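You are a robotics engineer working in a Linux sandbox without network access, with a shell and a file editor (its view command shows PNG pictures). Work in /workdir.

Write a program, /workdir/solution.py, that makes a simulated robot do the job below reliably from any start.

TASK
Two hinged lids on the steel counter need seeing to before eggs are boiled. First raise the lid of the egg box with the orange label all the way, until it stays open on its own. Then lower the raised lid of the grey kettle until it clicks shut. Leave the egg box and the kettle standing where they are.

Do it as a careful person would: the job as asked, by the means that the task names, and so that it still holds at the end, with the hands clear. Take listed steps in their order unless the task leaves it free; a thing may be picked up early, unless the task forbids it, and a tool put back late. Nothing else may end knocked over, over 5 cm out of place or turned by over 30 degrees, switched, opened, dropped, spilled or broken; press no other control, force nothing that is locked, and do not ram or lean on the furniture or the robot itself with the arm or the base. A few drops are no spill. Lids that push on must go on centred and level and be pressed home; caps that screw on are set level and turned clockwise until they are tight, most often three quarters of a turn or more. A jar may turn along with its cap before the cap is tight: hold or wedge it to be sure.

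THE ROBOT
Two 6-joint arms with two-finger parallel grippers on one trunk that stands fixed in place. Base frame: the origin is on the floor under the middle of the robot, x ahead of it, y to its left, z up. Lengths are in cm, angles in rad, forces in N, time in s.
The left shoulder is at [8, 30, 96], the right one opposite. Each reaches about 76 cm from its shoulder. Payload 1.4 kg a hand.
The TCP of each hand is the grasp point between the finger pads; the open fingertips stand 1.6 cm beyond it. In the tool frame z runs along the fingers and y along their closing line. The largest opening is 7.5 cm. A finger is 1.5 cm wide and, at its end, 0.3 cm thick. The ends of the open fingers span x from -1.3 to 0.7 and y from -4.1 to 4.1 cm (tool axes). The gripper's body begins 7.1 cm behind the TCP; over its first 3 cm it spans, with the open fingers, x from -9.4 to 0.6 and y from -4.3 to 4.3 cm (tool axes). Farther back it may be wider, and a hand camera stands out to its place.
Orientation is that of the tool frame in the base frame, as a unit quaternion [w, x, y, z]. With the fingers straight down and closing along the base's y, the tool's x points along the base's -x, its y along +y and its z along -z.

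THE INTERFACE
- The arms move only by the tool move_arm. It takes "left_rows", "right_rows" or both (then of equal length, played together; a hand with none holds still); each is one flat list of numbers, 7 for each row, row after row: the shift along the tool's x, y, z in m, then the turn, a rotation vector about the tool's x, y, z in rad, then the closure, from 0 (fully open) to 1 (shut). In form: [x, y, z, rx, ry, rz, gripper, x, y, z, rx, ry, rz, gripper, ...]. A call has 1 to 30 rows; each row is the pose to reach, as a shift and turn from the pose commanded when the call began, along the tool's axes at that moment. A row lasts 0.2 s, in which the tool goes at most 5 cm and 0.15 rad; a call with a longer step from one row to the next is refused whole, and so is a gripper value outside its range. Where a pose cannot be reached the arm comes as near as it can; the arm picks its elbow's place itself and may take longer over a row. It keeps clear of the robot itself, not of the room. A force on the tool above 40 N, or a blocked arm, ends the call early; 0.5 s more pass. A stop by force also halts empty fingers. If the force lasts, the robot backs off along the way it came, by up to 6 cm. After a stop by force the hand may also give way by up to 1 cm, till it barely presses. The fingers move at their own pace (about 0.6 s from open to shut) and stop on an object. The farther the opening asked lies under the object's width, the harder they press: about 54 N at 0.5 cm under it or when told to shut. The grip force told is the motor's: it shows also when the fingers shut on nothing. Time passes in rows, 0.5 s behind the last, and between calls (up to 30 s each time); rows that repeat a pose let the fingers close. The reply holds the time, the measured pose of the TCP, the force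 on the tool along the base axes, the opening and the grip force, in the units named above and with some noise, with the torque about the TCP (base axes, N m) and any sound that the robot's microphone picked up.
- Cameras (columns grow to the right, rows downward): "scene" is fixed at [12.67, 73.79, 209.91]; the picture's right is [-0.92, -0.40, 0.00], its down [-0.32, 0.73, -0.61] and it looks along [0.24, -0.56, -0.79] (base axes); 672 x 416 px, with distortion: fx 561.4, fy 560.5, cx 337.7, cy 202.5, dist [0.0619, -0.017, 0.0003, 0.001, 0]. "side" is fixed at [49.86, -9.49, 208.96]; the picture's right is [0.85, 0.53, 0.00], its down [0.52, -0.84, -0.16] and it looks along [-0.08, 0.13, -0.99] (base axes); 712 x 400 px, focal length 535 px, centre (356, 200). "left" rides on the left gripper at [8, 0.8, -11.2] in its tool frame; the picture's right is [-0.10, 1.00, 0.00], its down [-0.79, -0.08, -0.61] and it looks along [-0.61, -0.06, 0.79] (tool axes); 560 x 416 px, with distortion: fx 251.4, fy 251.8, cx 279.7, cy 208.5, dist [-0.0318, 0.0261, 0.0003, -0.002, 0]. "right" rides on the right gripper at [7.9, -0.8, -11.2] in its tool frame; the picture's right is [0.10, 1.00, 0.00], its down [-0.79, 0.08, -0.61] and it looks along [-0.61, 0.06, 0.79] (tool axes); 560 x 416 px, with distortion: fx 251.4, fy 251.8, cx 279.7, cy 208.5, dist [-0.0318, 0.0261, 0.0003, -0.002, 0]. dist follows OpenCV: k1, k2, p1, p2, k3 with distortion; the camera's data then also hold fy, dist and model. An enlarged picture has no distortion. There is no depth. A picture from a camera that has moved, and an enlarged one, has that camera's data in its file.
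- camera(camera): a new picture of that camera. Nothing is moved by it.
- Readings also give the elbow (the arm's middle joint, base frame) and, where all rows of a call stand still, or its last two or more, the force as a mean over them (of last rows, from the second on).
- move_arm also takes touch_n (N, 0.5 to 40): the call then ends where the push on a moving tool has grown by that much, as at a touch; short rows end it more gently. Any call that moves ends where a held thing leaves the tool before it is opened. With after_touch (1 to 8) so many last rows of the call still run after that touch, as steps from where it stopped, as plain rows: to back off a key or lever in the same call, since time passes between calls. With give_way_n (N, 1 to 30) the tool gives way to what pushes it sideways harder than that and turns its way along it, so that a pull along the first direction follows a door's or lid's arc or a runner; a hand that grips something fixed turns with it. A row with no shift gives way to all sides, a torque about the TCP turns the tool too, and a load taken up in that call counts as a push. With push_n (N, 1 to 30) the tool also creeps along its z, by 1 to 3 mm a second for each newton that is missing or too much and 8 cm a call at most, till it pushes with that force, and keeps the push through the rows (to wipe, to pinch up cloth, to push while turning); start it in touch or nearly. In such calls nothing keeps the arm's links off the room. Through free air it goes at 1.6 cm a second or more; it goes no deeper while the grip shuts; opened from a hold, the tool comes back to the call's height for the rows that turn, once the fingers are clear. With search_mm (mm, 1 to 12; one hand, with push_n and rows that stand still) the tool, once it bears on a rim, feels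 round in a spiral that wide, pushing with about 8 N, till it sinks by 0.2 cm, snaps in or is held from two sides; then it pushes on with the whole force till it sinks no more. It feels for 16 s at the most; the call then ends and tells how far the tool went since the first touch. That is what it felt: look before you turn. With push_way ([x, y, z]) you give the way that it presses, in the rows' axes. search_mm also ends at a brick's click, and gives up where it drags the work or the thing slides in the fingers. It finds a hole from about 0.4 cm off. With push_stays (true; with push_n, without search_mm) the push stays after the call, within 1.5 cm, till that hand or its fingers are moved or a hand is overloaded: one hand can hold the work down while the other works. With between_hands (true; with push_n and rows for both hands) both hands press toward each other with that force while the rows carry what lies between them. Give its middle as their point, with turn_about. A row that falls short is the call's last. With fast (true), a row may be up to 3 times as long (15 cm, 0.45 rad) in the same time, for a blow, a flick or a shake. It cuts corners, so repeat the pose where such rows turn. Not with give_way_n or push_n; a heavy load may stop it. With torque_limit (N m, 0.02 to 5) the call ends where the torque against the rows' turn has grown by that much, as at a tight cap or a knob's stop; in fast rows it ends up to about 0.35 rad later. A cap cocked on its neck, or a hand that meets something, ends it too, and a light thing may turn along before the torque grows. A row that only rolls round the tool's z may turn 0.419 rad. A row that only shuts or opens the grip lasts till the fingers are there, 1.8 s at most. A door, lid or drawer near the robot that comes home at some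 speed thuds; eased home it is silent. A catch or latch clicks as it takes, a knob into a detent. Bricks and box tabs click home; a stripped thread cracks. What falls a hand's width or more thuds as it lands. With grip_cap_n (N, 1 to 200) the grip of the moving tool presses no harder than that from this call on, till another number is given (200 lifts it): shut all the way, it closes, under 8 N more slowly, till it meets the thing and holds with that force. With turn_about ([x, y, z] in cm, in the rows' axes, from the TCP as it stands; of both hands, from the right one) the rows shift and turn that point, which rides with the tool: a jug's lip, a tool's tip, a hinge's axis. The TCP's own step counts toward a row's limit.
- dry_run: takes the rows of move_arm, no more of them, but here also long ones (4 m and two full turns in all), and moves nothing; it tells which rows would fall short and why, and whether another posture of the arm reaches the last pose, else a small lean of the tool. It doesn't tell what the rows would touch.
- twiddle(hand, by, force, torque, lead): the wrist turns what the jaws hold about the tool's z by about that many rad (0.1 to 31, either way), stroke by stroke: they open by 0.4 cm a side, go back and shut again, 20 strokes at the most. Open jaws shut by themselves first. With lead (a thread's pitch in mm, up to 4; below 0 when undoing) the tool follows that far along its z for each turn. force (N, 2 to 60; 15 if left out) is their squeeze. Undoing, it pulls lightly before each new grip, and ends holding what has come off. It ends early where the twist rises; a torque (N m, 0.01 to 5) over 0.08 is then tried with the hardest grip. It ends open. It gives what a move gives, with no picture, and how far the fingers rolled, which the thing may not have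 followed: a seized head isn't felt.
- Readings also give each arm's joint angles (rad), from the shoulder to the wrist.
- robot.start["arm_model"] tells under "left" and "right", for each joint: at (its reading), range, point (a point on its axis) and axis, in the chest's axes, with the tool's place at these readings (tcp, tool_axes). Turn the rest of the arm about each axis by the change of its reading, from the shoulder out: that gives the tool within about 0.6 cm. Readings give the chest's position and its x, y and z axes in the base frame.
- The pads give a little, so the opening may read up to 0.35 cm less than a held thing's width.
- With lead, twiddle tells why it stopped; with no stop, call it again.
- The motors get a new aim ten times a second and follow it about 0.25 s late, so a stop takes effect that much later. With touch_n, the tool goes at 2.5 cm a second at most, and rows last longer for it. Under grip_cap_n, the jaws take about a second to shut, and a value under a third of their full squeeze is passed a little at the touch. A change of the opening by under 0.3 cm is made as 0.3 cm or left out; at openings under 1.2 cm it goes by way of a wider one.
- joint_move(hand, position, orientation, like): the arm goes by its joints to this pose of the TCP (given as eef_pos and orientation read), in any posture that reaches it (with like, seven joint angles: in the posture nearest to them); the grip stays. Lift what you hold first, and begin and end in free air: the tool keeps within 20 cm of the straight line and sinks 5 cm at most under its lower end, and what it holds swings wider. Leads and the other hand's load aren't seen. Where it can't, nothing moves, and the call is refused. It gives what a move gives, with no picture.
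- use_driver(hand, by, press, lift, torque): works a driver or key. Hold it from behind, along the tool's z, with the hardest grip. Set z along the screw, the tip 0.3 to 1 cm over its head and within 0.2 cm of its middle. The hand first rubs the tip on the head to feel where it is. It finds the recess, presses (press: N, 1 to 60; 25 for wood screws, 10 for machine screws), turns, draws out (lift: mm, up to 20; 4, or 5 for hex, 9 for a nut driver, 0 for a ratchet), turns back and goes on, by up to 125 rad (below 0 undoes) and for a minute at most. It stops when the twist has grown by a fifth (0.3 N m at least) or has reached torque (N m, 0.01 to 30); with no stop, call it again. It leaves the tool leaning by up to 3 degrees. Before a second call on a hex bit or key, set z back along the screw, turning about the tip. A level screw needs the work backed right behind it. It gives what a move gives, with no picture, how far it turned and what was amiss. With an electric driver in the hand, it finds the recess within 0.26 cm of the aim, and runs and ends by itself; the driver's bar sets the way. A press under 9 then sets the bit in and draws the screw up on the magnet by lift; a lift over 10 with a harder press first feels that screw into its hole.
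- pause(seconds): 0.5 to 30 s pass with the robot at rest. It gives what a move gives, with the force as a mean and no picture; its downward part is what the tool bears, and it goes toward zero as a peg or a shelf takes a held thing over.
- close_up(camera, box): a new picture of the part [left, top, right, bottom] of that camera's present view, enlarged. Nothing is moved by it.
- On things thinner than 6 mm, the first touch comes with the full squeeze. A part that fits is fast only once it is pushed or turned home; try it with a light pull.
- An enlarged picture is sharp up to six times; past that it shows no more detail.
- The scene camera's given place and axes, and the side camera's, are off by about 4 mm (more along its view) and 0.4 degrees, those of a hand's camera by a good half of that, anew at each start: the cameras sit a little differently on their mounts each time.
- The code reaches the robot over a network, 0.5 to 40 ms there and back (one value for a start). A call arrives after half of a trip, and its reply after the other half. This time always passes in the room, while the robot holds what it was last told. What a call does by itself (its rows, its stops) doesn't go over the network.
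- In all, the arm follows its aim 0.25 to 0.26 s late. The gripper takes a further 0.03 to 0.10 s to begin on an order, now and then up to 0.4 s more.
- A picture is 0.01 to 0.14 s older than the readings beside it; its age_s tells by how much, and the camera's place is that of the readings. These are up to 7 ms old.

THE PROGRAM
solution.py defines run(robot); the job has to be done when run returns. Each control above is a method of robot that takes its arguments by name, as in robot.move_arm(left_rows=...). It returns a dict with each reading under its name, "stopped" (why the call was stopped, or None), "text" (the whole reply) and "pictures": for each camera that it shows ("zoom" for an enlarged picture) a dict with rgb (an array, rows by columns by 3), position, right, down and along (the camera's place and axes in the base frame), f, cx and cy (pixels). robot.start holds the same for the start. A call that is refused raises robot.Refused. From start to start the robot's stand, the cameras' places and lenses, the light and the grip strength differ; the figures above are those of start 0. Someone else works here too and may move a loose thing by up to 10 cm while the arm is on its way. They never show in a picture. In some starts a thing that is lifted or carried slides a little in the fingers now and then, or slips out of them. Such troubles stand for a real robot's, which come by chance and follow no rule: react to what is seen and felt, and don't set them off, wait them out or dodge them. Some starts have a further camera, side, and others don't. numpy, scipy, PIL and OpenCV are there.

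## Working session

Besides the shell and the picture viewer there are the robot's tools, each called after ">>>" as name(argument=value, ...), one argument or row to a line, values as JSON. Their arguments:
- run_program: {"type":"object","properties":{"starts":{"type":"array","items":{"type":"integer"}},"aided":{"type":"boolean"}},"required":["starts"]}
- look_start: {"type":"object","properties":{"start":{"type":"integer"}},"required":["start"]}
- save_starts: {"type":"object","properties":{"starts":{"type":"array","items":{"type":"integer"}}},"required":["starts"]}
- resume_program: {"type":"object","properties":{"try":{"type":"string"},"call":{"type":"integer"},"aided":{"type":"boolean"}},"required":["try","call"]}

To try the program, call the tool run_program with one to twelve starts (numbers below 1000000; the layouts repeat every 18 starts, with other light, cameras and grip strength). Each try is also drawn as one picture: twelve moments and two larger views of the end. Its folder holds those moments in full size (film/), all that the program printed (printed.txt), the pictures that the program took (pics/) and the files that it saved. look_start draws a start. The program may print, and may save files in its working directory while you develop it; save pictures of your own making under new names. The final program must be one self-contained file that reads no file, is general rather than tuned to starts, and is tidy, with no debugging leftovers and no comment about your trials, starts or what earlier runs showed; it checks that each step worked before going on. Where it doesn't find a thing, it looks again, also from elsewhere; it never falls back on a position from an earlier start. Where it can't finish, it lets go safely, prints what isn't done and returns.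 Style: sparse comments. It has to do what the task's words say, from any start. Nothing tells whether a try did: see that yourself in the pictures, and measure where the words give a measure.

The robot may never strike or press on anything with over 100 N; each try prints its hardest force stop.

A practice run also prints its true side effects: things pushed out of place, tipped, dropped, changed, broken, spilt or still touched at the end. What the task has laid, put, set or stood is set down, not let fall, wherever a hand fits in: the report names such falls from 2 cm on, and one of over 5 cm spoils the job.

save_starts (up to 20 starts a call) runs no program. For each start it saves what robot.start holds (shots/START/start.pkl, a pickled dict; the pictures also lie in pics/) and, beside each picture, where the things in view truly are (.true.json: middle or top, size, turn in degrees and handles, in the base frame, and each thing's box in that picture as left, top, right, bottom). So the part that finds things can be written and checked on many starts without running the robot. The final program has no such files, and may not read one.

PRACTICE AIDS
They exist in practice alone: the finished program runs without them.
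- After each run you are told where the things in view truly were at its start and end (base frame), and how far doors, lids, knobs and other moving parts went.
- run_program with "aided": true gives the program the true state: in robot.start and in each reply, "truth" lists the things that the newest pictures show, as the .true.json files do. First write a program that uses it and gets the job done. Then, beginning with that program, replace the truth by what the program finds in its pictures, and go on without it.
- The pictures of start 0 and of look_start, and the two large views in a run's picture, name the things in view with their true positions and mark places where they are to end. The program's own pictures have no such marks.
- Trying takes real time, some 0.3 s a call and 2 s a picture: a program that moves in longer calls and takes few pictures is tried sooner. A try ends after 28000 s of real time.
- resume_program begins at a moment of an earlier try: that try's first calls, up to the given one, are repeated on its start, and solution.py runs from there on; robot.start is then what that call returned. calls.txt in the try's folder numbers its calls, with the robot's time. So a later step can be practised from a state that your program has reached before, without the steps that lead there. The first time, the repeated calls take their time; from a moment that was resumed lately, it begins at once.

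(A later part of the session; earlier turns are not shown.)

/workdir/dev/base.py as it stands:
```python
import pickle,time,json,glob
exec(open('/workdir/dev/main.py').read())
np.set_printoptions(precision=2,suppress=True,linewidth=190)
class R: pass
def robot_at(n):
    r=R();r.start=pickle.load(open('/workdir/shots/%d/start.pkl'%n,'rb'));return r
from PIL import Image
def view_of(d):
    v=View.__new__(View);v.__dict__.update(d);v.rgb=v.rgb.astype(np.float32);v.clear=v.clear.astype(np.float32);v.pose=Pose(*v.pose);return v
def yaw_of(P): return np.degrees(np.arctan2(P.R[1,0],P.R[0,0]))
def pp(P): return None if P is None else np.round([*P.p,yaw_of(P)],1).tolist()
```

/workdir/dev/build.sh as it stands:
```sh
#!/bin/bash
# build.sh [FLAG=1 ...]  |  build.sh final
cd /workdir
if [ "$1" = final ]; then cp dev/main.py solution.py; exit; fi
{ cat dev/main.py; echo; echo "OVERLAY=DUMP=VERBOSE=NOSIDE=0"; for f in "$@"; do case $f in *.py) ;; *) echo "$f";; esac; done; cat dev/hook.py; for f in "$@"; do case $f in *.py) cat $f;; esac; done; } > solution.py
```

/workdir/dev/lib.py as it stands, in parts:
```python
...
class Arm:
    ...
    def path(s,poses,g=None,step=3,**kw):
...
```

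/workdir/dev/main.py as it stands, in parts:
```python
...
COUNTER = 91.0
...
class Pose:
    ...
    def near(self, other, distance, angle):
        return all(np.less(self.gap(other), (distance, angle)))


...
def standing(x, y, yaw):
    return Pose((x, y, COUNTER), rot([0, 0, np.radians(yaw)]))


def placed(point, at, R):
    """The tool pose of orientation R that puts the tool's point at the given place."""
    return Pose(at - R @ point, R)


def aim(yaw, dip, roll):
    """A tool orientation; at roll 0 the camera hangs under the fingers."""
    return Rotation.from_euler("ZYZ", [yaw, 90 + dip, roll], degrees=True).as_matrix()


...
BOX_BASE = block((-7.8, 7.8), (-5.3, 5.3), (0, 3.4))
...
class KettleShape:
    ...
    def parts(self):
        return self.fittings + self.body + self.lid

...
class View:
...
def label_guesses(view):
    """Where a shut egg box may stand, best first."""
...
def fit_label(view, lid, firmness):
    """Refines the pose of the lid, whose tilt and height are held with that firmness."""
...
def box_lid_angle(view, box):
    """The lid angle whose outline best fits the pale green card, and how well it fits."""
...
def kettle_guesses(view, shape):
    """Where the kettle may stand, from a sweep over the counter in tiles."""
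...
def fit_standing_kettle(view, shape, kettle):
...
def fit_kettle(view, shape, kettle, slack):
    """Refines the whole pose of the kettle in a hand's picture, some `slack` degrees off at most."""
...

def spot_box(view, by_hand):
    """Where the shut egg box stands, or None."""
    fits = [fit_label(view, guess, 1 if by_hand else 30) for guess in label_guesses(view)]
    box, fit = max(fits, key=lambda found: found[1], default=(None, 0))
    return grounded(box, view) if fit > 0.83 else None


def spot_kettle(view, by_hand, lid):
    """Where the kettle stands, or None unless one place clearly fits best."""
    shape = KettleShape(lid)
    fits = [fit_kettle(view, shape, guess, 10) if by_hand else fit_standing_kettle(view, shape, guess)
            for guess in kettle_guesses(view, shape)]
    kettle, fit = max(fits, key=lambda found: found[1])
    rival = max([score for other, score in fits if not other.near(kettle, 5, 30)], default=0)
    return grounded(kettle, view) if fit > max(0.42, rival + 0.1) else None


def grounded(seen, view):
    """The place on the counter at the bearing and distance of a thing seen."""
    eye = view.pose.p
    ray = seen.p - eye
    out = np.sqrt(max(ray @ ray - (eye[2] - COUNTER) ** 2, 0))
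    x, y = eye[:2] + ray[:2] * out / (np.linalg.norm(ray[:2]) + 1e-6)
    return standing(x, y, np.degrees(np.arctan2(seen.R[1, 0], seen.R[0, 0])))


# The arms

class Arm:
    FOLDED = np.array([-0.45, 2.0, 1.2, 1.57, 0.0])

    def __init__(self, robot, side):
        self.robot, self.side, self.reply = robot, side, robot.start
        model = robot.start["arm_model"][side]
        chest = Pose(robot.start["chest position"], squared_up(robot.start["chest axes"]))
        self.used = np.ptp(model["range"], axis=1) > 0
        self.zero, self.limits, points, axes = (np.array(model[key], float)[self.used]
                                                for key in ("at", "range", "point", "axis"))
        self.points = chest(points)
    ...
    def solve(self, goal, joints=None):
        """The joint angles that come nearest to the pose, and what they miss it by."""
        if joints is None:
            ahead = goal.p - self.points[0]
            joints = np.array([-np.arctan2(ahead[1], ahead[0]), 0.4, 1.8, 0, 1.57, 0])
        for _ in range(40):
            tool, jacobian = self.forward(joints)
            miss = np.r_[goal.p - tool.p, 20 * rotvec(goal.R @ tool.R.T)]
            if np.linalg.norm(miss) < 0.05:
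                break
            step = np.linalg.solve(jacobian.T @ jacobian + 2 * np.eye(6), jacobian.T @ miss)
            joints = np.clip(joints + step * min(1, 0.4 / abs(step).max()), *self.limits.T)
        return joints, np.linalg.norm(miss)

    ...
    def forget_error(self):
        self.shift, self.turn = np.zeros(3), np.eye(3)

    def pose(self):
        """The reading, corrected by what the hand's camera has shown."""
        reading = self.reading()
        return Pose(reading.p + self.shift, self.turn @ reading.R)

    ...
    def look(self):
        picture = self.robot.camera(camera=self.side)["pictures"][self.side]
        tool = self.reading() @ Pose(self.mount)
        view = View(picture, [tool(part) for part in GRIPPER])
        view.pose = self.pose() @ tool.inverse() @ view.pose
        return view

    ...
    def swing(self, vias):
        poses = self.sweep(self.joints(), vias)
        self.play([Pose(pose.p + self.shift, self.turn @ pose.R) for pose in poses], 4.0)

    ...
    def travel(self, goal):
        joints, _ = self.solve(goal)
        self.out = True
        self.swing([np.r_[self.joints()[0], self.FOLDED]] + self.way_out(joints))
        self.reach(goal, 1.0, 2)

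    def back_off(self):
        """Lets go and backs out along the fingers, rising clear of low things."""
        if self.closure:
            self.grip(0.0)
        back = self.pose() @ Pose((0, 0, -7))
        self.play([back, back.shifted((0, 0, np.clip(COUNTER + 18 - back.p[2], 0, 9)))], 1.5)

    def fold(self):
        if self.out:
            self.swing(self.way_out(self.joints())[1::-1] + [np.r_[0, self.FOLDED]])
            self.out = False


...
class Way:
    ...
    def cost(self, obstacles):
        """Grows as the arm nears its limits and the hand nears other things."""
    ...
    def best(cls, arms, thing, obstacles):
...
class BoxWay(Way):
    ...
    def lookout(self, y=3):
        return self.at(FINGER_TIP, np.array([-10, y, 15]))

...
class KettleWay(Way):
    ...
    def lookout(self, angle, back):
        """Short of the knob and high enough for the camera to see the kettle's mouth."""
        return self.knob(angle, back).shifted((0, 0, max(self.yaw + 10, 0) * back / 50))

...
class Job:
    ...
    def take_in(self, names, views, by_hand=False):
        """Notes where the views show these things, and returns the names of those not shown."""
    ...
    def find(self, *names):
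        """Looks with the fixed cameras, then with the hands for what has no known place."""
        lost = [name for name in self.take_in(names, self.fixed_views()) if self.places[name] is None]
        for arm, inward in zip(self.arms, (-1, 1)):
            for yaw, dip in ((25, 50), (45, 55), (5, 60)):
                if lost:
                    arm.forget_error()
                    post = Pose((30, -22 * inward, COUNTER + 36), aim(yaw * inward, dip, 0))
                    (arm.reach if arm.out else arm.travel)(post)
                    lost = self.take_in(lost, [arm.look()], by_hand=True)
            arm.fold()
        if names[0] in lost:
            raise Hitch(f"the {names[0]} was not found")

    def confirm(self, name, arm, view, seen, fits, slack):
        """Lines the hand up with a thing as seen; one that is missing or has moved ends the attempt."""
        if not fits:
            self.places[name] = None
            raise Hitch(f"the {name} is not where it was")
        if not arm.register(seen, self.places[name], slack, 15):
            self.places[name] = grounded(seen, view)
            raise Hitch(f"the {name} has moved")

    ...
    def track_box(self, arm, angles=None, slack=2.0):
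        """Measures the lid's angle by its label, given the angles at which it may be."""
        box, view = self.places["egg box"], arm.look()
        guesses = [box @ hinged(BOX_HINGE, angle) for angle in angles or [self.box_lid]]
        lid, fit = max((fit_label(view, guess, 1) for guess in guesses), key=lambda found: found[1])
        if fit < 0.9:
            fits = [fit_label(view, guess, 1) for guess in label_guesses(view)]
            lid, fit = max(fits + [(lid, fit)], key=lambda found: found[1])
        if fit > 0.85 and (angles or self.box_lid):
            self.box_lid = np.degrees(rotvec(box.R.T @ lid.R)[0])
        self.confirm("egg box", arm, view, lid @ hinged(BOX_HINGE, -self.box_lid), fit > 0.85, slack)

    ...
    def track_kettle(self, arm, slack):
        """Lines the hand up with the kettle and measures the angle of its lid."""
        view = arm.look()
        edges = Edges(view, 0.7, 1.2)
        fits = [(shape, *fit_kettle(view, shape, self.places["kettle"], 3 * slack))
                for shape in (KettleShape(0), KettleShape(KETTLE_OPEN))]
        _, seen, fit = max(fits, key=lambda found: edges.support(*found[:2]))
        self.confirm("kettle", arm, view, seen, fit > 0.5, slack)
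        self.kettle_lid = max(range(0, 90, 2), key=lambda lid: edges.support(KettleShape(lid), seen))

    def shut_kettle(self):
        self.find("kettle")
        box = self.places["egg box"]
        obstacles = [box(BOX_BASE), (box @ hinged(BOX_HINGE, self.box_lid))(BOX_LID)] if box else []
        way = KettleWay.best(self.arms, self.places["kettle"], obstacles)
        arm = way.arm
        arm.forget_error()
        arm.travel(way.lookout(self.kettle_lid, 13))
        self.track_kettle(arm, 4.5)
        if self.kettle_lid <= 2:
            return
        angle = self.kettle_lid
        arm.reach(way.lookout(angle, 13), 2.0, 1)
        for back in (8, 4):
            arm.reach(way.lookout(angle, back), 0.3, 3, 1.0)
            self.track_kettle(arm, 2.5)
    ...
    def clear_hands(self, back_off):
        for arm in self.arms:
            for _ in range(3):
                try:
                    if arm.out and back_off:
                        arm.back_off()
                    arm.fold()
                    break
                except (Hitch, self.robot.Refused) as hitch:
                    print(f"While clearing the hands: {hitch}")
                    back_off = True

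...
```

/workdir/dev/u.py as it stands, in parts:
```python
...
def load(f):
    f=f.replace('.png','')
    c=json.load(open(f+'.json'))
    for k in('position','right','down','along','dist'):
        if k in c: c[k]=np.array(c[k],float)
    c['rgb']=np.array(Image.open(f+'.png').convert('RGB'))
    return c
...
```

View /tmp/a.png

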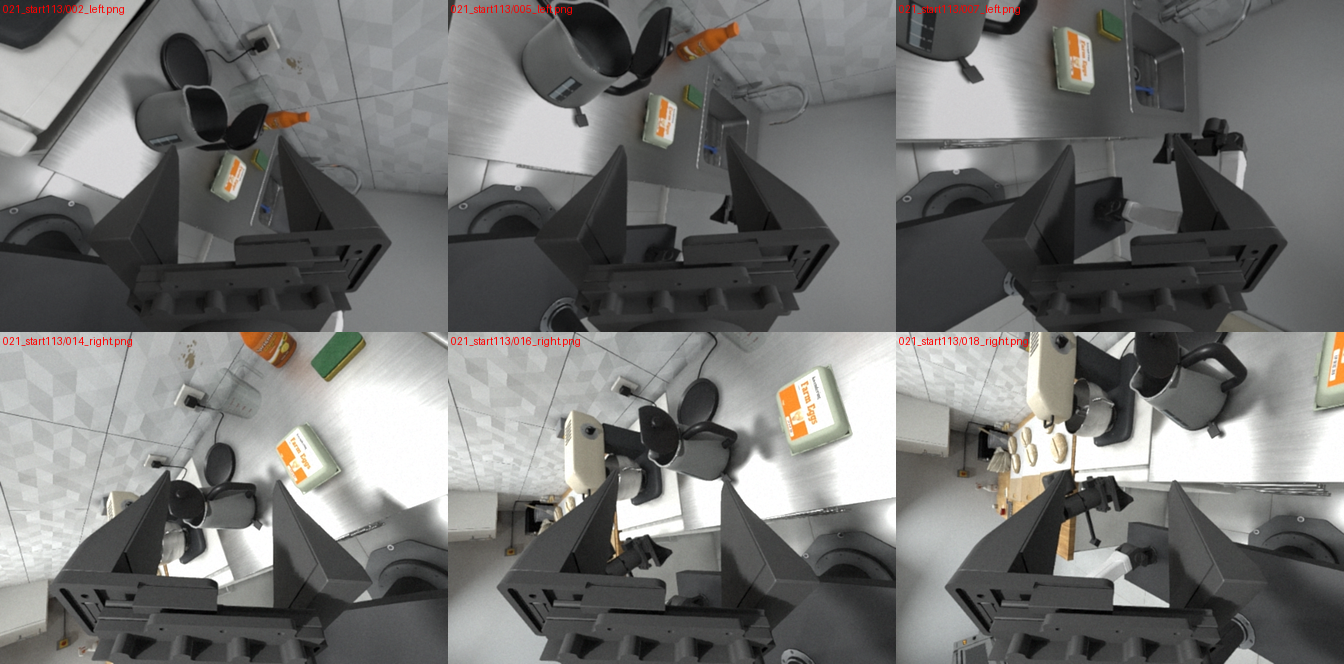

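```bash
cd /workdir && python3 - <<'E'
s=open('dev/main.py').read()
def rep(a,b):
    global s
    assert s.count(a)==1,(a,s.count(a))
    s=s.replace(a,b)
i=s.index("def spot_box(");j=s.index("# The arms")
s=s[:i]+'''def spot_box(view, by_hand):
    """Where the shut egg box stands, or None."""
    fits = [fit_label(view, guess, 4 if by_hand else 30) for guess in label_guesses(view)]
    box, fit = max(fits, key=lambda found: found[1], default=(None, 0))
    return grounded(box) if fit > 0.83 and grounded(box).near(box, 5, 12) else None


def spot_kettle(view, by_hand, lid):
    """Where the kettle stands, or None unless one place clearly fits best."""
    shape = KettleShape(lid)
    fits = [fit_kettle(view, shape, guess, 10) if by_hand else fit_standing_kettle(view, shape, guess)
            for guess in kettle_guesses(view, shape)]
    kettle, fit = max(fits, key=lambda found: found[1])
    rival = max([score for other, score in fits if not other.near(kettle, 5, 30)], default=0)
    return grounded(kettle) if fit > max(0.6 if by_hand else 0.42, rival + 0.1) else None


'''+s[j:]
rep('''def placed(point''','''def grounded(pose):
    return standing(*pose.p[:2], np.degrees(np.arctan2(pose.R[1, 0], pose.R[0, 0])))


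def placed(point''')
rep('''    FOLDED = np.array([-0.45, 2.0, 1.2, 1.57, 0.0])
''','''    # Postures of all joints but the first, which turns the arm about the vertical.
    FOLDED = np.array([-0.45, 2.0, 1.2, 1.57, 0.0])
    RAISED = np.array([-0.1, 0.8, 1.45, 1.57, -1.95])
''')
rep('''            joints = np.array([-np.arctan2(ahead[1], ahead[0]), 0.4, 1.8, 0, 1.57, 0])''','''            joints = np.array([self.axes[0, 2] * np.arctan2(ahead[1], ahead[0]), 0.4, 1.8, 0, 1.57, 0])''')
rep('''    def back_off(self):''','''    def survey(self, turn):
        """A view of the counter from high above its edge."""
        turns = [turn] if self.out else [0, turn]
        self.out = True
        self.forget_error()
        self.swing([np.r_[first, self.RAISED] for first in turns])
        return self.look()

    def back_off(self):''')
rep('''        for arm, inward in zip(self.arms, (-1, 1)):
            for yaw, dip in ((25, 50), (45, 55), (5, 60)):
                if lost:
                    arm.forget_error()
                    post = Pose((30, -22 * inward, COUNTER + 36), aim(yaw * inward, dip, 0))
                    (arm.reach if arm.out else arm.travel)(post)
                    lost = self.take_in(lost, [arm.look()], by_hand=True)
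            arm.fold()
''','''        for arm in self.arms:
            for turn in (0.4, 0.7, 0.1):
                if lost:
                    lost = self.take_in(lost, [arm.survey(turn)], by_hand=True)
            arm.fold()
''')
rep("def confirm(self, name, arm, view, seen, fits, slack):","def confirm(self, name, arm, seen, fits, slack):")
rep("grounded(seen, view)","grounded(seen)")
rep('self.confirm("egg box", arm, view, lid','self.confirm("egg box", arm, lid')
rep('self.confirm("kettle", arm, view, seen','self.confirm("kettle", arm, seen')
rep('''        joints, _ = self.solve(goal)
        self.out = True
''','''        joints, _ = self.solve(goal)
        self.out = True
        self.forget_error()
''')
rep('''        arm.forget_error()
        arm.travel(way.lookout(self.kettle_lid, 13))''','''        arm.travel(way.lookout(self.kettle_lid, 13))''')
open('dev/main.py','w').write(s)
E
dev/build.sh VERBOSE=1 NOSIDE=1 OVERLAY=1
cat > dev/t15.py <<'E'
exec(open('/workdir/dev/base.py').read())
r=robot_at(1);arms=[Arm(r,s) for s in('left','right')];print([a.axes[0] for a in arms])
def show(cls,T,obs):
    O=[ConvexHull(p).equations for p in obs]
    W=[cls(a,T,*c) for a in arms for c in itertools.product((1,-1),cls.YAWS,cls.DIPS)];C=[w.cost(O) for w in W];i=int(np.argmin(C));w=W[i]
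    return '%s%+d y%d d%d c%.1f'%(w.arm.side[0],w.end,w.yaw,w.dip,C[i])
for B,K in(((53,-7),(55,22)),((58,-17),(60,12)),((53,-17),(55,12))):
    print(B,K)
    for yaw in (0,20,-20):
      D=[(0,0)]+[(10*np.cos(a),10*np.sin(a)) for a in np.radians(range(0,360,45))]
      print(' box',yaw,*[show(BoxWay,standing(B[0]+d[0],B[1]+d[1],yaw),[standing(*K,0)(p) for p in KettleShape(82).parts()]) for d in D],sep=' | ',flush=True)
      print(' ket',yaw,*[show(KettleWay,standing(K[0]+d[0],K[1]+d[1],yaw),[standing(*B,0)(BOX_BASE)]) for d in D],sep=' | ',flush=True)
E
python3 dev/t15.py
```

```text
[array([ 0.,  0., -1.]), array([0., 0., 1.])]
(53, -7) (55, 22)
 box | 0 | r+1 y-3 d25 c0.4 | r+1 y-3 d18 c16.9 | l+1 y-3 d18 c33.7 | r+1 y-3 d18 c15.2 | r+1 y-3 d25 c0.6 | r+1 y-3 d25 c0.4 | r+1 y-3 d25 c0.4 | r+1 y-3 d25 c0.3 | r+1 y-3 d25 c0.6
 ket | 0 | l+1 y-10 d12 c0.3 | l+1 y-10 d12 c0.2 | l+1 y-10 d12 c0.3 | l+1 y-10 d12 c0.3 | l+1 y-10 d12 c0.1 | l+1 y-10 d12 c0.4 | l+1 y-10 d5 c0.5 | l+1 y-10 d12 c0.5 | l+1 y-10 d5 c0.7
 box | 20 | r+1 y-3 d25 c0.4 | r+1 y-3 d18 c0.7 | r+1 y-3 d25 c6.2 | r+1 y-3 d18 c2.5 | r+1 y-3 d25 c0.3 | r+1 y-3 d25 c0.3 | r+1 y-3 d25 c0.3 | r+1 y-3 d25 c0.5 | r+1 y-3 d25 c0.4
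 ket | 20 | l+1 y-10 d5 c0.8 | l+1 y5 d5 c2.4 | l+1 y-10 d5 c0.8 | l+1 y-10 d12 c0.4 | l+1 y-10 d12 c0.1 | l+1 y-10 d5 c1.4 | r+1 y-10 d5 c0.7 | r+1 y-10 d5 c0.6 | l+1 y5 d5 c3.9
 box | -20 | l+1 y-3 d18 c6.9 | l+1 y-3 d25 c17.2 | l+1 y-3 d42 c71.4 | l+1 y-3 d18 c101.7 | l+1 y-3 d33 c4.5 | l+1 y-3 d18 c0.9 | r+1 y-3 d25 c0.5 | r+1 y-3 d25 c0.5 | l+1 y-3 d18 c0.7
 ket | -20 | l+1 y-10 d12 c0.3 | l+1 y-10 d12 c0.1 | l+1 y-10 d12 c0.4 | l+1 y-10 d12 c0.2 | l+1 y-10 d12 c0.2 | l+1 y-10 d12 c0.2 | l+1 y-10 d12 c0.4 | l+1 y-10 d12 c0.3 | l+1 y-10 d12 c0.3
(58, -17) (60, 12)
 box | 0 | r+1 y-3 d25 c0.6 | r+1 y-3 d18 c16.9 | r+1 y-3 d18 c33.6 | r+1 y-3 d18 c15.4 | r+1 y-3 d25 c0.3 | r+1 y-3 d25 c0.3 | r+1 y-3 d25 c0.4 | r+1 y-3 d25 c0.4 | r+1 y-3 d25 c0.4
 ket | 0 | l+1 y-10 d5 c0.7 | l+1 y20 d5 c7.8 | l+1 y5 d12 c1.0 | l+1 y-10 d12 c0.3 | l+1 y-10 d12 c0.3 | l+1 y-10 d5 c0.5 | r+1 y-10 d5 c0.6 | r+1 y-10 d5 c0.8 | r+1 y20 d5 c4.5
 box | 20 | r+1 y-3 d25 c0.4 | r+1 y-3 d18 c0.8 | r+1 y-3 d25 c6.2 | r+1 y-3 d18 c2.5 | r+1 y-3 d25 c0.5 | r+1 y-3 d25 c0.6 | r+1 y-3 d25 c0.6 | r+1 y-3 d25 c0.6 | r+1 y-3 d25 c0.5
 ket | 20 | r+1 y5 d5 c1.8 | r+1 y5 d5 c58.1 | l+1 y5 d5 c11.5 | l+1 y5 d12 c1.4 | l+1 y-10 d5 c1.0 | r+1 y-10 d12 c0.3 | r+1 y-10 d12 c0.1 | r+1 y-10 d12 c0.2 | r+1 y20 d5 c4.0
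 box | -20 | r+1 y-3 d18 c6.9 | r+1 y-3 d18 c26.4 | l+1 y-3 d25 c98.0 | l+1 y-3 d18 c101.7 | l+1 y-3 d25 c4.6 | r+1 y-3 d25 c0.6 | r+1 y-3 d25 c0.4 | r+1 y-3 d25 c0.3 | r+1 y-3 d25 c0.8
 ket | -20 | l+1 y-10 d12 c0.3 | l+1 y5 d5 c1.3 | l+1 y-10 d12 c0.1 | l+1 y-10 d12 c0.3 | l+1 y-10 d12 c0.3 | l+1 y-10 d12 c0.3 | l+1 y-10 d12 c0.3 | l+1 y-10 d5 c0.7 | l+1 y5 d5 c1.3
(53, -17) (55, 12)
 box | 0 | r+1 y-3 d25 c0.3 | r+1 y-3 d18 c16.8 | r+1 y-3 d18 c33.5 | r+1 y-3 d18 c15.0 | r+1 y-3 d25 c0.4 | r+1 y-3 d25 c0.4 | r+1 y-3 d25 c0.4 | r+1 y-3 d25 c0.3 | r+1 y-3 d25 c0.4
 ket | 0 | l+1 y-10 d12 c0.5 | l+1 y5 d5 c1.3 | l+1 y-10 d12 c0.4 | l+1 y-10 d12 c0.3 | l+1 y-10 d5 c0.4 | l+1 y-10 d12 c0.3 | r+1 y-10 d12 c0.4 | r+1 y-10 d12 c0.5 | r+1 y5 d5 c1.7
 box | 20 | r+1 y-3 d25 c0.5 | r+1 y-3 d18 c0.7 | r+1 y-3 d25 c6.1 | r+1 y-3 d18 c2.5 | r+1 y-3 d25 c0.4 | r+1 y-3 d25 c0.3 | r+1 y-3 d25 c0.6 | r+1 y-3 d25 c0.7 | r+1 y-3 d25 c0.5
 ket | 20 | r+1 y-10 d5 c0.6 | r+1 y20 d5 c10.0 | l+1 y5 d5 c1.7 | l+1 y-10 d5 c0.8 | l+1 y-10 d5 c0.8 | r+1 y-10 d12 c0.3 | r+1 y-10 d12 c0.4 | r+1 y-10 d12 c0.1 | r+1 y-10 d5 c1.0
 box | -20 | l+1 y-3 d18 c6.9 | r+1 y-3 d18 c18.1 | l+1 y-3 d25 c95.0 | l+1 y-3 d18 c101.6 | r+1 y-3 d25 c5.1 | r+1 y-3 d25 c0.3 | r+1 y-3 d25 c0.4 | r+1 y-3 d25 c0.4 | r+1 y-3 d25 c0.4
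 ket | -20 | l+1 y-10 d12 c0.3 | l+1 y-10 d12 c0.4 | l+1 y-10 d12 c0.3 | l+1 y-10 d12 c0.3 | l+1 y-10 d12 c0.3 | l+1 y-10 d12 c0.4 | l+1 y-10 d12 c0.3 | l+1 y-10 d12 c0.4 | l+1 y-10 d5 c0.7
```

>>> run_program(
  starts=[12,113],
  aided=true,
)

```text
start 12: the program ran to its end; ended at 137 s after 84 calls; force stops 0; side effects: none; picture: runs/022_start12/film.png
truly, at the start (base frame, cm): egg box lid middle [58.0, -17.0, 96.9], turned to -0.0 degrees (shut 0.0, open 150.0); kettle lid middle [60.1, 6.7, 116.6], turned to 81.8 degrees (shut 0.0, open 82.0); egg middle [52.9, -19.5, 94.1], turned 120.0 degrees; egg middle [52.9, -14.5, 94.1], turned 60.0 degrees; egg box middle [58.0, -17.0, 92.7], turned -180.0 degrees; kettle switch middle [50.3, 6.5, 93.2], turned to 0.0 degrees (shut 0.0, open 14.0); kettle middle [60.0, 8.9, 100.8], turned -90.0 degrees; mixer bowl middle [64.0, 50.2, 101.2], turned -90.0 degrees; stand mixer beater middle [64.0, 52.0, 102.7], turned to 0.0 degrees (shut 0.0, open 180.0); top sink unit drawer middle [62.5, -2.0, 78.7], slid to 0.0 (shut 0.0, open 47.5); sponge middle [75.0, -35.0, 92.6]
truly, at the end (base frame, cm): egg box lid middle [58.0, -28.2, 95.1], turned to 150.0 degrees (shut 0.0, open 150.0); kettle lid middle [60.2, 11.6, 110.9], turned to -0.0 degrees (shut 0.0, open 82.0); egg middle [52.9, -19.5, 94.1], turned 120.0 degrees; egg middle [53.0, -14.5, 94.1], turned 60.0 degrees; egg middle [58.0, -19.5, 94.1], turned 1.0 degrees; kettle switch middle [50.5, 6.4, 93.2], turned to 0.0 degrees (shut 0.0, open 14.0); egg box middle [58.0, -17.0, 92.7], turned 180.0 degrees; egg middle [58.1, -14.5, 94.1], turned -60.0 degrees; egg middle [63.1, -19.6, 94.1], turned -120.0 degrees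; kettle middle [60.1, 8.8, 100.8], turned -90.0 degrees; egg middle [63.1, -14.6, 94.1], turned -179.0 degrees; mixer bowl middle [64.0, 50.2, 101.2], turned -90.0 degrees; stand mixer beater middle [64.0, 52.0, 102.7], turned to 0.0 degrees (shut 0.0, open 180.0)
truly, parts that move: egg box lid turns from 0 (shut) to 150 (open) degrees: -0 at the start, -0 to 150 on the way, 150 at the end; kettle lid turns from 0 (shut) to 82 (open) degrees: 81.8 at the start, 0 to 81.9 on the way, -0 at the end; kettle switch turns from 0 (shut) to 14 (open) degrees: 0 at the start, 0 to 0 on the way, 0 at the end; stand mixer beater turns from 0 (shut) to 180 (open) degrees: 0 at the start, 0 to 0 on the way, 0 at the end; top sink unit drawer slides from 0 (shut) to 475 (open) mm: 0 at the start, 0 to 0 on the way, 0 at the end; second sink unit drawer slides from 0 (shut) to 475 (open) mm: 0 at the start, 0 to 0 on the way, 0 at the end; stand mixer head turns from 0 (shut) to 50 (open) degrees: -0 at the start, -0 to -0 on the way, -0 at the end; stand mixer speed dial turns from 0 (shut) to 120 (open) degrees: 0 at the start, 0 to 0 on the way, 0 at the end
Done: the egg box is open and the kettle is shut.

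start 113: the program ran to its end; ended at 136 s after 77 calls; force stops 0; side effects: none; picture: runs/022_start113/film.png
truly, at the start (base frame, cm): egg box lid middle [53.0, -17.0, 96.9], turned to -0.0 degrees (shut 0.0, open 150.0); kettle lid middle [55.1, 6.7, 116.6], turned to 81.8 degrees (shut 0.0, open 82.0); kettle switch middle [45.3, 6.5, 93.2], turned to 0.0 degrees (shut 0.0, open 14.0); kettle middle [55.0, 8.9, 100.8], turned -90.0 degrees; mixer bowl middle [59.0, 50.2, 101.2], turned -90.0 degrees; stand mixer beater middle [59.0, 52.0, 102.7], turned to 0.0 degrees (shut 0.0, open 180.0); egg box middle [53.0, -17.0, 92.7], turned -180.0 degrees
truly, at the end (base frame, cm): egg box lid middle [53.0, -28.1, 95.1], turned to 150.0 degrees (shut 0.0, open 150.0); kettle lid middle [55.2, 11.7, 110.9], turned to -0.0 degrees (shut 0.0, open 82.0); egg middle [47.9, -19.4, 94.1], turned 120.0 degrees; egg middle [48.0, -14.4, 94.1], turned 60.0 degrees; egg middle [53.0, -19.5, 94.1], turned 0.0 degrees; egg box middle [53.0, -17.0, 92.7], turned 180.0 degrees; kettle switch middle [45.5, 6.6, 93.2], turned to 0.0 degrees (shut 0.0, open 14.0); egg middle [53.1, -14.5, 94.1], turned -60.0 degrees; egg middle [58.1, -19.6, 94.1], turned -120.0 degrees; kettle middle [55.2, 8.9, 100.8], turned -91.0 degrees; egg middle [58.1, -14.6, 94.1], turned -180.0 degrees; mixer bowl middle [59.0, 50.2, 101.2], turned -90.0 degrees; stand mixer beater middle [59.0, 52.0, 102.7], turned to 0.0 degrees (shut 0.0, open 180.0)
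truly, parts that move: egg box lid turns from 0 (shut) to 150 (open) degrees: -0 at the start, -0 to 150 on the way, 150 at the end; kettle lid turns from 0 (shut) to 82 (open) degrees: 81.8 at the start, -0 to 81.8 on the way, -0 at the end; kettle switch turns from 0 (shut) to 14 (open) degrees: 0 at the start, 0 to 0 on the way, 0 at the end; stand mixer beater turns from 0 (shut) to 180 (open) degrees: 0 at the start, 0 to 0 on the way, 0 at the end; stand mixer head turns from 0 (shut) to 50 (open) degrees: -0 at the start, -0 to -0 on the way, -0 at the end; top sink unit drawer slides from 0 (shut) to 475 (open) mm: 0 at the start, 0 to 0 on the way, 0 at the end; second sink unit drawer slides from 0 (shut) to 475 (open) mm: 0 at the start, 0 to 0 on the way, 0 at the end; stand mixer speed dial turns from 0 (shut) to 120 (open) degrees: 0 at the start, 0 to 0 on the way, 0 at the end
Done: the egg box is open and the kettle is shut.
```

```bash
cd /workdir && for s in 12 113; do echo == $s; grep -v "play\|fit_kettle" runs/022_start$s/log.txt | cut -c1-150; done
```

```text
== 12
mount [array([ 0.2 ,  0.1 , -0.25]), array([-0.21, -0.15,  0.52])] ['side', 'scene']
take_in ('egg box', 'kettle') {} missing ['egg box'] {'egg box': None, 'kettle': [58.8, 11.9, 0.1]}  | egg box [58.0, -17.0, 92.7] y-180.0 t0 lid -0.0
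take_in ['egg box'] {'by_hand': True} missing [] {'egg box': [57.6, -16.3, 0.2], 'kettle': [58.8, 11.9, 0.1]}  | egg box [58.0, -17.0, 92.7] y-180.0 t
way BoxWay right 1 -3 25 cost 0.6
take_in ['kettle'] {} missing [] {'egg box': [57.6, -16.3, 0.2], 'kettle': [58.8, 11.9, -0.0]}  | egg box [58.0, -17.0, 92.7] y-180.0 t0 lid -0.0 | ke
  reg True ncc 0.97 lid 0.0 d [-1.57  0.9   0.94] E [ 2.33 -1.44  0.29] tip [-11.81   4.13  15.75]  | egg box [58.0, -17.0, 92.7] y-180.0 t0 lid -0.0 
  reg True ncc 0.98 lid 0.0 d [-1.28  1.01  0.71] E [ 2.01 -1.76  0.21] tip [0.03 7.35 7.06]  | egg box [58.0, -17.0, 92.7] y-180.0 t0 lid -0.0 | kett
  reg True ncc 0.96 lid 0.0 d [-1.31  0.9   0.68] E [ 1.88 -1.71  0.19] tip [-0.58  6.67  2.07]  | egg box [58.0, -17.0, 92.7] y-180.0 t0 lid -0.0 | k
  reg True ncc 0.96 lid 0.0 d [-1.24  0.69  0.68] E [ 1.91 -1.68 -0.  ] tip [-0.53  5.74  2.01]  | egg box [58.0, -17.0, 92.7] y-180.0 t0 lid -0.0 | k
  reg True ncc 0.97 lid 7.2 d [-1.31  0.87  0.69] E [ 1.91 -1.69  0.22] tip [-0.47  5.39  4.61]  | egg box [58.0, -17.0, 92.7] y-180.0 t0 lid 7.2 | ke
  reg True ncc 0.98 lid 17.6 d [-1.31  0.91  0.65] E [ 1.91 -1.73  0.2 ] tip [-0.62  4.64  6.42]  | egg box [58.0, -17.0, 92.7] y-180.0 t0 lid 17.5 | 
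  reg True ncc 0.98 lid 36.4 d [-1.33  0.9   0.69] E [ 1.91 -1.82  0.41] tip [-0.52  3.05  9.37]  | egg box [58.0, -17.0, 92.7] y180.0 t0 lid 36.2 | k
  reg True ncc 0.98 lid 53.2 d [-1.3   0.88  0.66] E [ 1.91 -1.97  0.38] tip [-0.51  0.87 11.21]  | egg box [58.0, -17.0, 92.7] y180.0 t0 lid 52.9 | k
  reg True ncc 0.98 lid 68.4 d [-1.26  0.83  0.68] E [ 1.91 -1.89  0.36] tip [-0.57 -1.59 12.45]  | egg box [58.0, -17.0, 92.7] y180.0 t0 lid 68.2 | k
  box_lid_angle (np.int64(145), np.float32(0.79509926))  | egg box [58.0, -17.0, 92.7] y180.0 t0 lid 150.0 | kettle [60.0, 8.9, 100.8] y-90.0 t0 lid 8
take_in ('kettle',) {} missing [] {'egg box': [57.6, -16.3, 0.2], 'kettle': [58.8, 11.9, -0.0]}  | egg box [58.0, -17.0, 92.7] y180.0 t0 lid 150.0 | k
way KettleWay left 1 -10 5 cost 0.7
  reg True ncc 0.00 lid 145.0 d [-2.42 -1.26  0.48] E [-0.14 -1.1   2.69] tip [-16.05  -9.31  30.5 ]  | egg box [58.0, -17.0, 92.7] y180.0 t0 lid 150.
  kettle_lid 82
  reg True ncc 0.00 lid 145.0 d [-1.97 -0.49  0.39] E [ 0.   -1.08 -0.46] tip [-8.04 -7.2  28.92]  | egg box [58.0, -17.0, 92.7] y180.0 t0 lid 150.0 |
  kettle_lid 82
  reg True ncc 0.00 lid 145.0 d [-1.62 -0.52  0.25] E [-0.29 -1.22  0.01] tip [-4.07 -7.77 27.68]  | egg box [58.0, -17.0, 92.7] y180.0 t0 lid 150.0 |
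  kettle_lid 82
  reg True ncc 0.00 lid 145.0 d [-1.58 -0.12  1.02] E [-0.07  1.91  0.  ] tip [-10.99   4.07  24.26]  | egg box [58.0, -17.0, 92.7] y180.0 t0 lid 150.
  kettle_lid 0
== 113
mount [array([-0.02,  0.22, -0.1 ]), array([ 0.18, -0.  , -0.5 ])] ['side', 'scene']
take_in ('egg box', 'kettle') {} missing ['egg box', 'kettle'] {'egg box': None, 'kettle': None}  | egg box [53.0, -17.0, 92.7] y-180.0 t0 lid -0.0 | 
take_in ['egg box', 'kettle'] {'by_hand': True} missing [] {'egg box': [53.5, -17.8, 1.2], 'kettle': [56.0, 11.2, -0.9]}  | egg box [53.0, -17.0, 92.7
way BoxWay right 1 -3 25 cost 0.4
take_in ['kettle'] {} missing ['kettle'] {'egg box': [53.5, -17.8, 1.2], 'kettle': [56.0, 11.2, -0.9]}  | egg box [53.0, -17.0, 92.7] y-180.0 t0 lid -
  reg True ncc 0.97 lid 0.0 d [-0.98 -0.73  1.71] E [ 1.23 -3.63 -1.43] tip [-10.9    2.24  16.69]  | egg box [53.0, -17.0, 92.7] y-180.0 t0 lid -0.0 
  reg True ncc 0.96 lid 0.0 d [-0.98 -0.28  1.42] E [ 0.27 -3.85 -1.57] tip [-0.69  7.67  6.84]  | egg box [53.0, -17.0, 92.7] y-180.0 t0 lid -0.0 | k
  reg True ncc 0.96 lid 0.0 d [-0.86 -0.35  1.44] E [ 0.37 -3.87 -1.62] tip [-0.26  6.77  2.14]  | egg box [53.0, -17.0, 92.7] y-180.0 t0 lid -0.0 | k
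  reg True ncc 0.95 lid 0.0 d [-0.87 -0.33  1.4 ] E [ 0.18 -3.75 -1.54] tip [-0.53  5.77  2.05]  | egg box [53.0, -17.0, 92.7] y-180.0 t0 lid -0.0 | k
  reg True ncc 0.97 lid 7.5 d [-0.88 -0.34  1.41] E [ 0.19 -3.8  -1.45] tip [-0.44  5.18  4.5 ]  | egg box [53.0, -17.0, 92.7] y180.0 t0 lid 7.6 | ket
  reg True ncc 0.98 lid 18.4 d [-0.89 -0.32  1.41] E [ 0.2  -3.84 -1.29] tip [-0.5   4.59  6.46]  | egg box [53.0, -17.0, 92.7] y180.0 t0 lid 18.4 | k
  reg True ncc 0.98 lid 36.1 d [-0.89 -0.36  1.38] E [ 0.2  -3.84 -1.13] tip [-0.4   3.11  9.41]  | egg box [53.0, -17.0, 92.7] y180.0 t0 lid 36.3 | k
  reg True ncc 0.99 lid 51.6 d [-0.81 -0.44  1.4 ] E [ 0.2  -3.9  -1.14] tip [-0.51  0.95 11.29]  | egg box [53.0, -17.0, 92.7] y180.0 t0 lid 51.5 | k
  reg True ncc 0.98 lid 68.0 d [-0.68 -0.55  1.41] E [ 0.2  -3.86 -1.15] tip [-0.49 -1.7  12.45]  | egg box [53.0, -17.0, 92.7] y180.0 t0 lid 67.8 | k
  box_lid_angle (np.int64(145), np.float32(0.71808565))  | egg box [53.0, -17.0, 92.7] y180.0 t0 lid 150.0 | kettle [55.0, 8.9, 100.8] y-90.0 t0 lid 8
take_in ('kettle',) {} missing ['kettle'] {'egg box': [53.5, -17.8, 1.2], 'kettle': [56.0, 11.2, -0.9]}  | egg box [53.0, -17.0, 92.7] y180.0 t0 lid 1
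way KettleWay left 1 -10 12 cost 0.5
  reg True ncc 0.00 lid 145.0 d [-0.38 -1.31 -0.15] E [ 1.81 -1.73 -0.01] tip [-13.61 -10.8   30.56]  | egg box [53.0, -17.0, 92.7] y180.0 t0 lid 150.
  kettle_lid 82
  reg True ncc 0.00 lid 145.0 d [-0.06 -0.86  0.15] E [ 1.36 -1.05 -0.06] tip [-7.96 -8.48 29.6 ]  | egg box [53.0, -17.0, 92.7] y180.0 t0 lid 150.0 |
  kettle_lid 82
  reg True ncc 0.00 lid 145.0 d [ 0.3  -0.94 -0.01] E [ 1.38 -0.63 -0.91] tip [-4.1  -8.39 28.2 ]  | egg box [53.0, -17.0, 92.7] y180.0 t0 lid 150.0 |
  kettle_lid 82
  reg True ncc 0.00 lid 145.0 d [ 0.56 -0.6   0.09] E [ 0.6   0.97 -0.07] tip [-10.57   3.58  24.6 ]  | egg box [53.0, -17.0, 92.7] y180.0 t0 lid 150.
  kettle_lid 0
```

```bash
cd /workdir && cat dev/u.py | head -20; cat > dev/t16.py <<'E'
exec(open('/workdir/dev/base.py').read())
import sys;sys.path.insert(0,'/workdir/dev')
def pic(f):
    d=json.load(open(f[:-4]+'.json'));d['rgb']=np.array(Image.open(f).convert('RGB'));return d
def boxat(s):
    k=s%18
    return standing(*((53,-7) if k in(0,3,6,9) else (58,-17) if k in(1,4,7,10,12) else (53,-17)),0)
for r in sorted(glob.glob('/workdir/runs/017_*')+glob.glob('/workdir/runs/022_*')+glob.glob('/workdir/runs/019_*117')):
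    s=int(r.split('start')[1]);o=[]
    for f in sorted(glob.glob(r+'/pics/*_s*.png')):
        a,fit=box_lid_angle(View(pic(f)),boxat(s));o.append('%s %d %.2f'%(f[-13:-4].lstrip('/'),a,fit))
    print(r[14:],*o,sep=' | ')
E
python3 dev/t16.py
```

```text
import numpy as np, json, cv2, pickle
from PIL import Image, ImageDraw
def load(f):
    f=f.replace('.png','')
    c=json.load(open(f+'.json'))
    for k in('position','right','down','along','dist'):
        if k in c: c[k]=np.array(c[k],float)
    c['rgb']=np.array(Image.open(f+'.png').convert('RGB'))
    return c
def proj(c,P):
    d=np.asarray(P,float)-c['position']
    z=d@c['along'];x=d@c['right']/z;y=d@c['down']/z
    if c.get('dist') is not None:
        k1,k2,p1,p2,k3=c['dist'];r=x*x+y*y;g=1+r*(k1+r*(k2+r*k3))
        x,y=x*g+2*p1*x*y+p2*(r+2*x*x),y*g+p1*(r+2*y*y)+2*p2*x*y
    return np.stack([c['cx']+c['f']*x,c['cy']+c.get('fy',c['f'])*y],-1)
def ortho(c,cx,cy,z,hw,hh,s):
    X,Y=np.meshgrid(np.arange(-hw,hw,1/s),np.arange(-hh,hh,1/s))
    P=np.stack([cx-X,cy+Y,z+0*X],-1)
    u=proj(c,P).astype(np.float32)
017_start1 | 000_scene 0 0.50 | 000_side 0 0.49 | 001_side 0 0.50 | 005_side 0 0.51 | 067_side 125 0.88
017_start2 | 000_scene 0 0.50 | 000_side 5 0.54 | 001_side 5 0.54 | 005_side 5 0.54 | 068_side 130 0.81
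017_start3 | 000_scene 0 0.50 | 000_side 0 0.47 | 001_side 0 0.47 | 005_side 0 0.47 | 068_side 150 0.93
017_start4 | 000_scene 0 0.55 | 000_side 0 0.46 | 001_side 0 0.46 | 005_side 0 0.48 | 066_side 145 0.87
017_start5 | 000_scene 0 0.60 | 000_side 10 0.45 | 001_side 10 0.45 | 005_side 10 0.45 | 065_side 120 0.82
017_start6 | 000_scene 0 0.56 | 000_side 10 0.51 | 001_side 10 0.51 | 005_side 10 0.51 | 070_side 160 0.91
017_start7 | 000_scene 0 0.53 | 000_side 0 0.52 | 001_side 0 0.52 | 005_side 0 0.53 | 067_side 135 0.92
017_start8 | 000_scene 0 0.57 | 000_side 5 0.50 | 001_side 0 0.50 | 005_side 0 0.50 | 065_side 135 0.85
019_start117 | 000_scene 0 0.57 | 000_side 0 0.56 | 001_scene 0 0.57 | 010_scene 0 0.58 | 015_scene 0 0.38 | 078_scene 140 0.77
022_start113 | 000_scene 0 0.55 | 000_side 0 0.46 | 001_scene 0 0.55 | 012_scene 0 0.55 | 072_scene 155 0.77
022_start12 | 000_scene 0 0.38 | 000_side 10 0.53 | 001_scene 0 0.39 | 012_scene 0 0.37 | 077_scene 145 0.70
```

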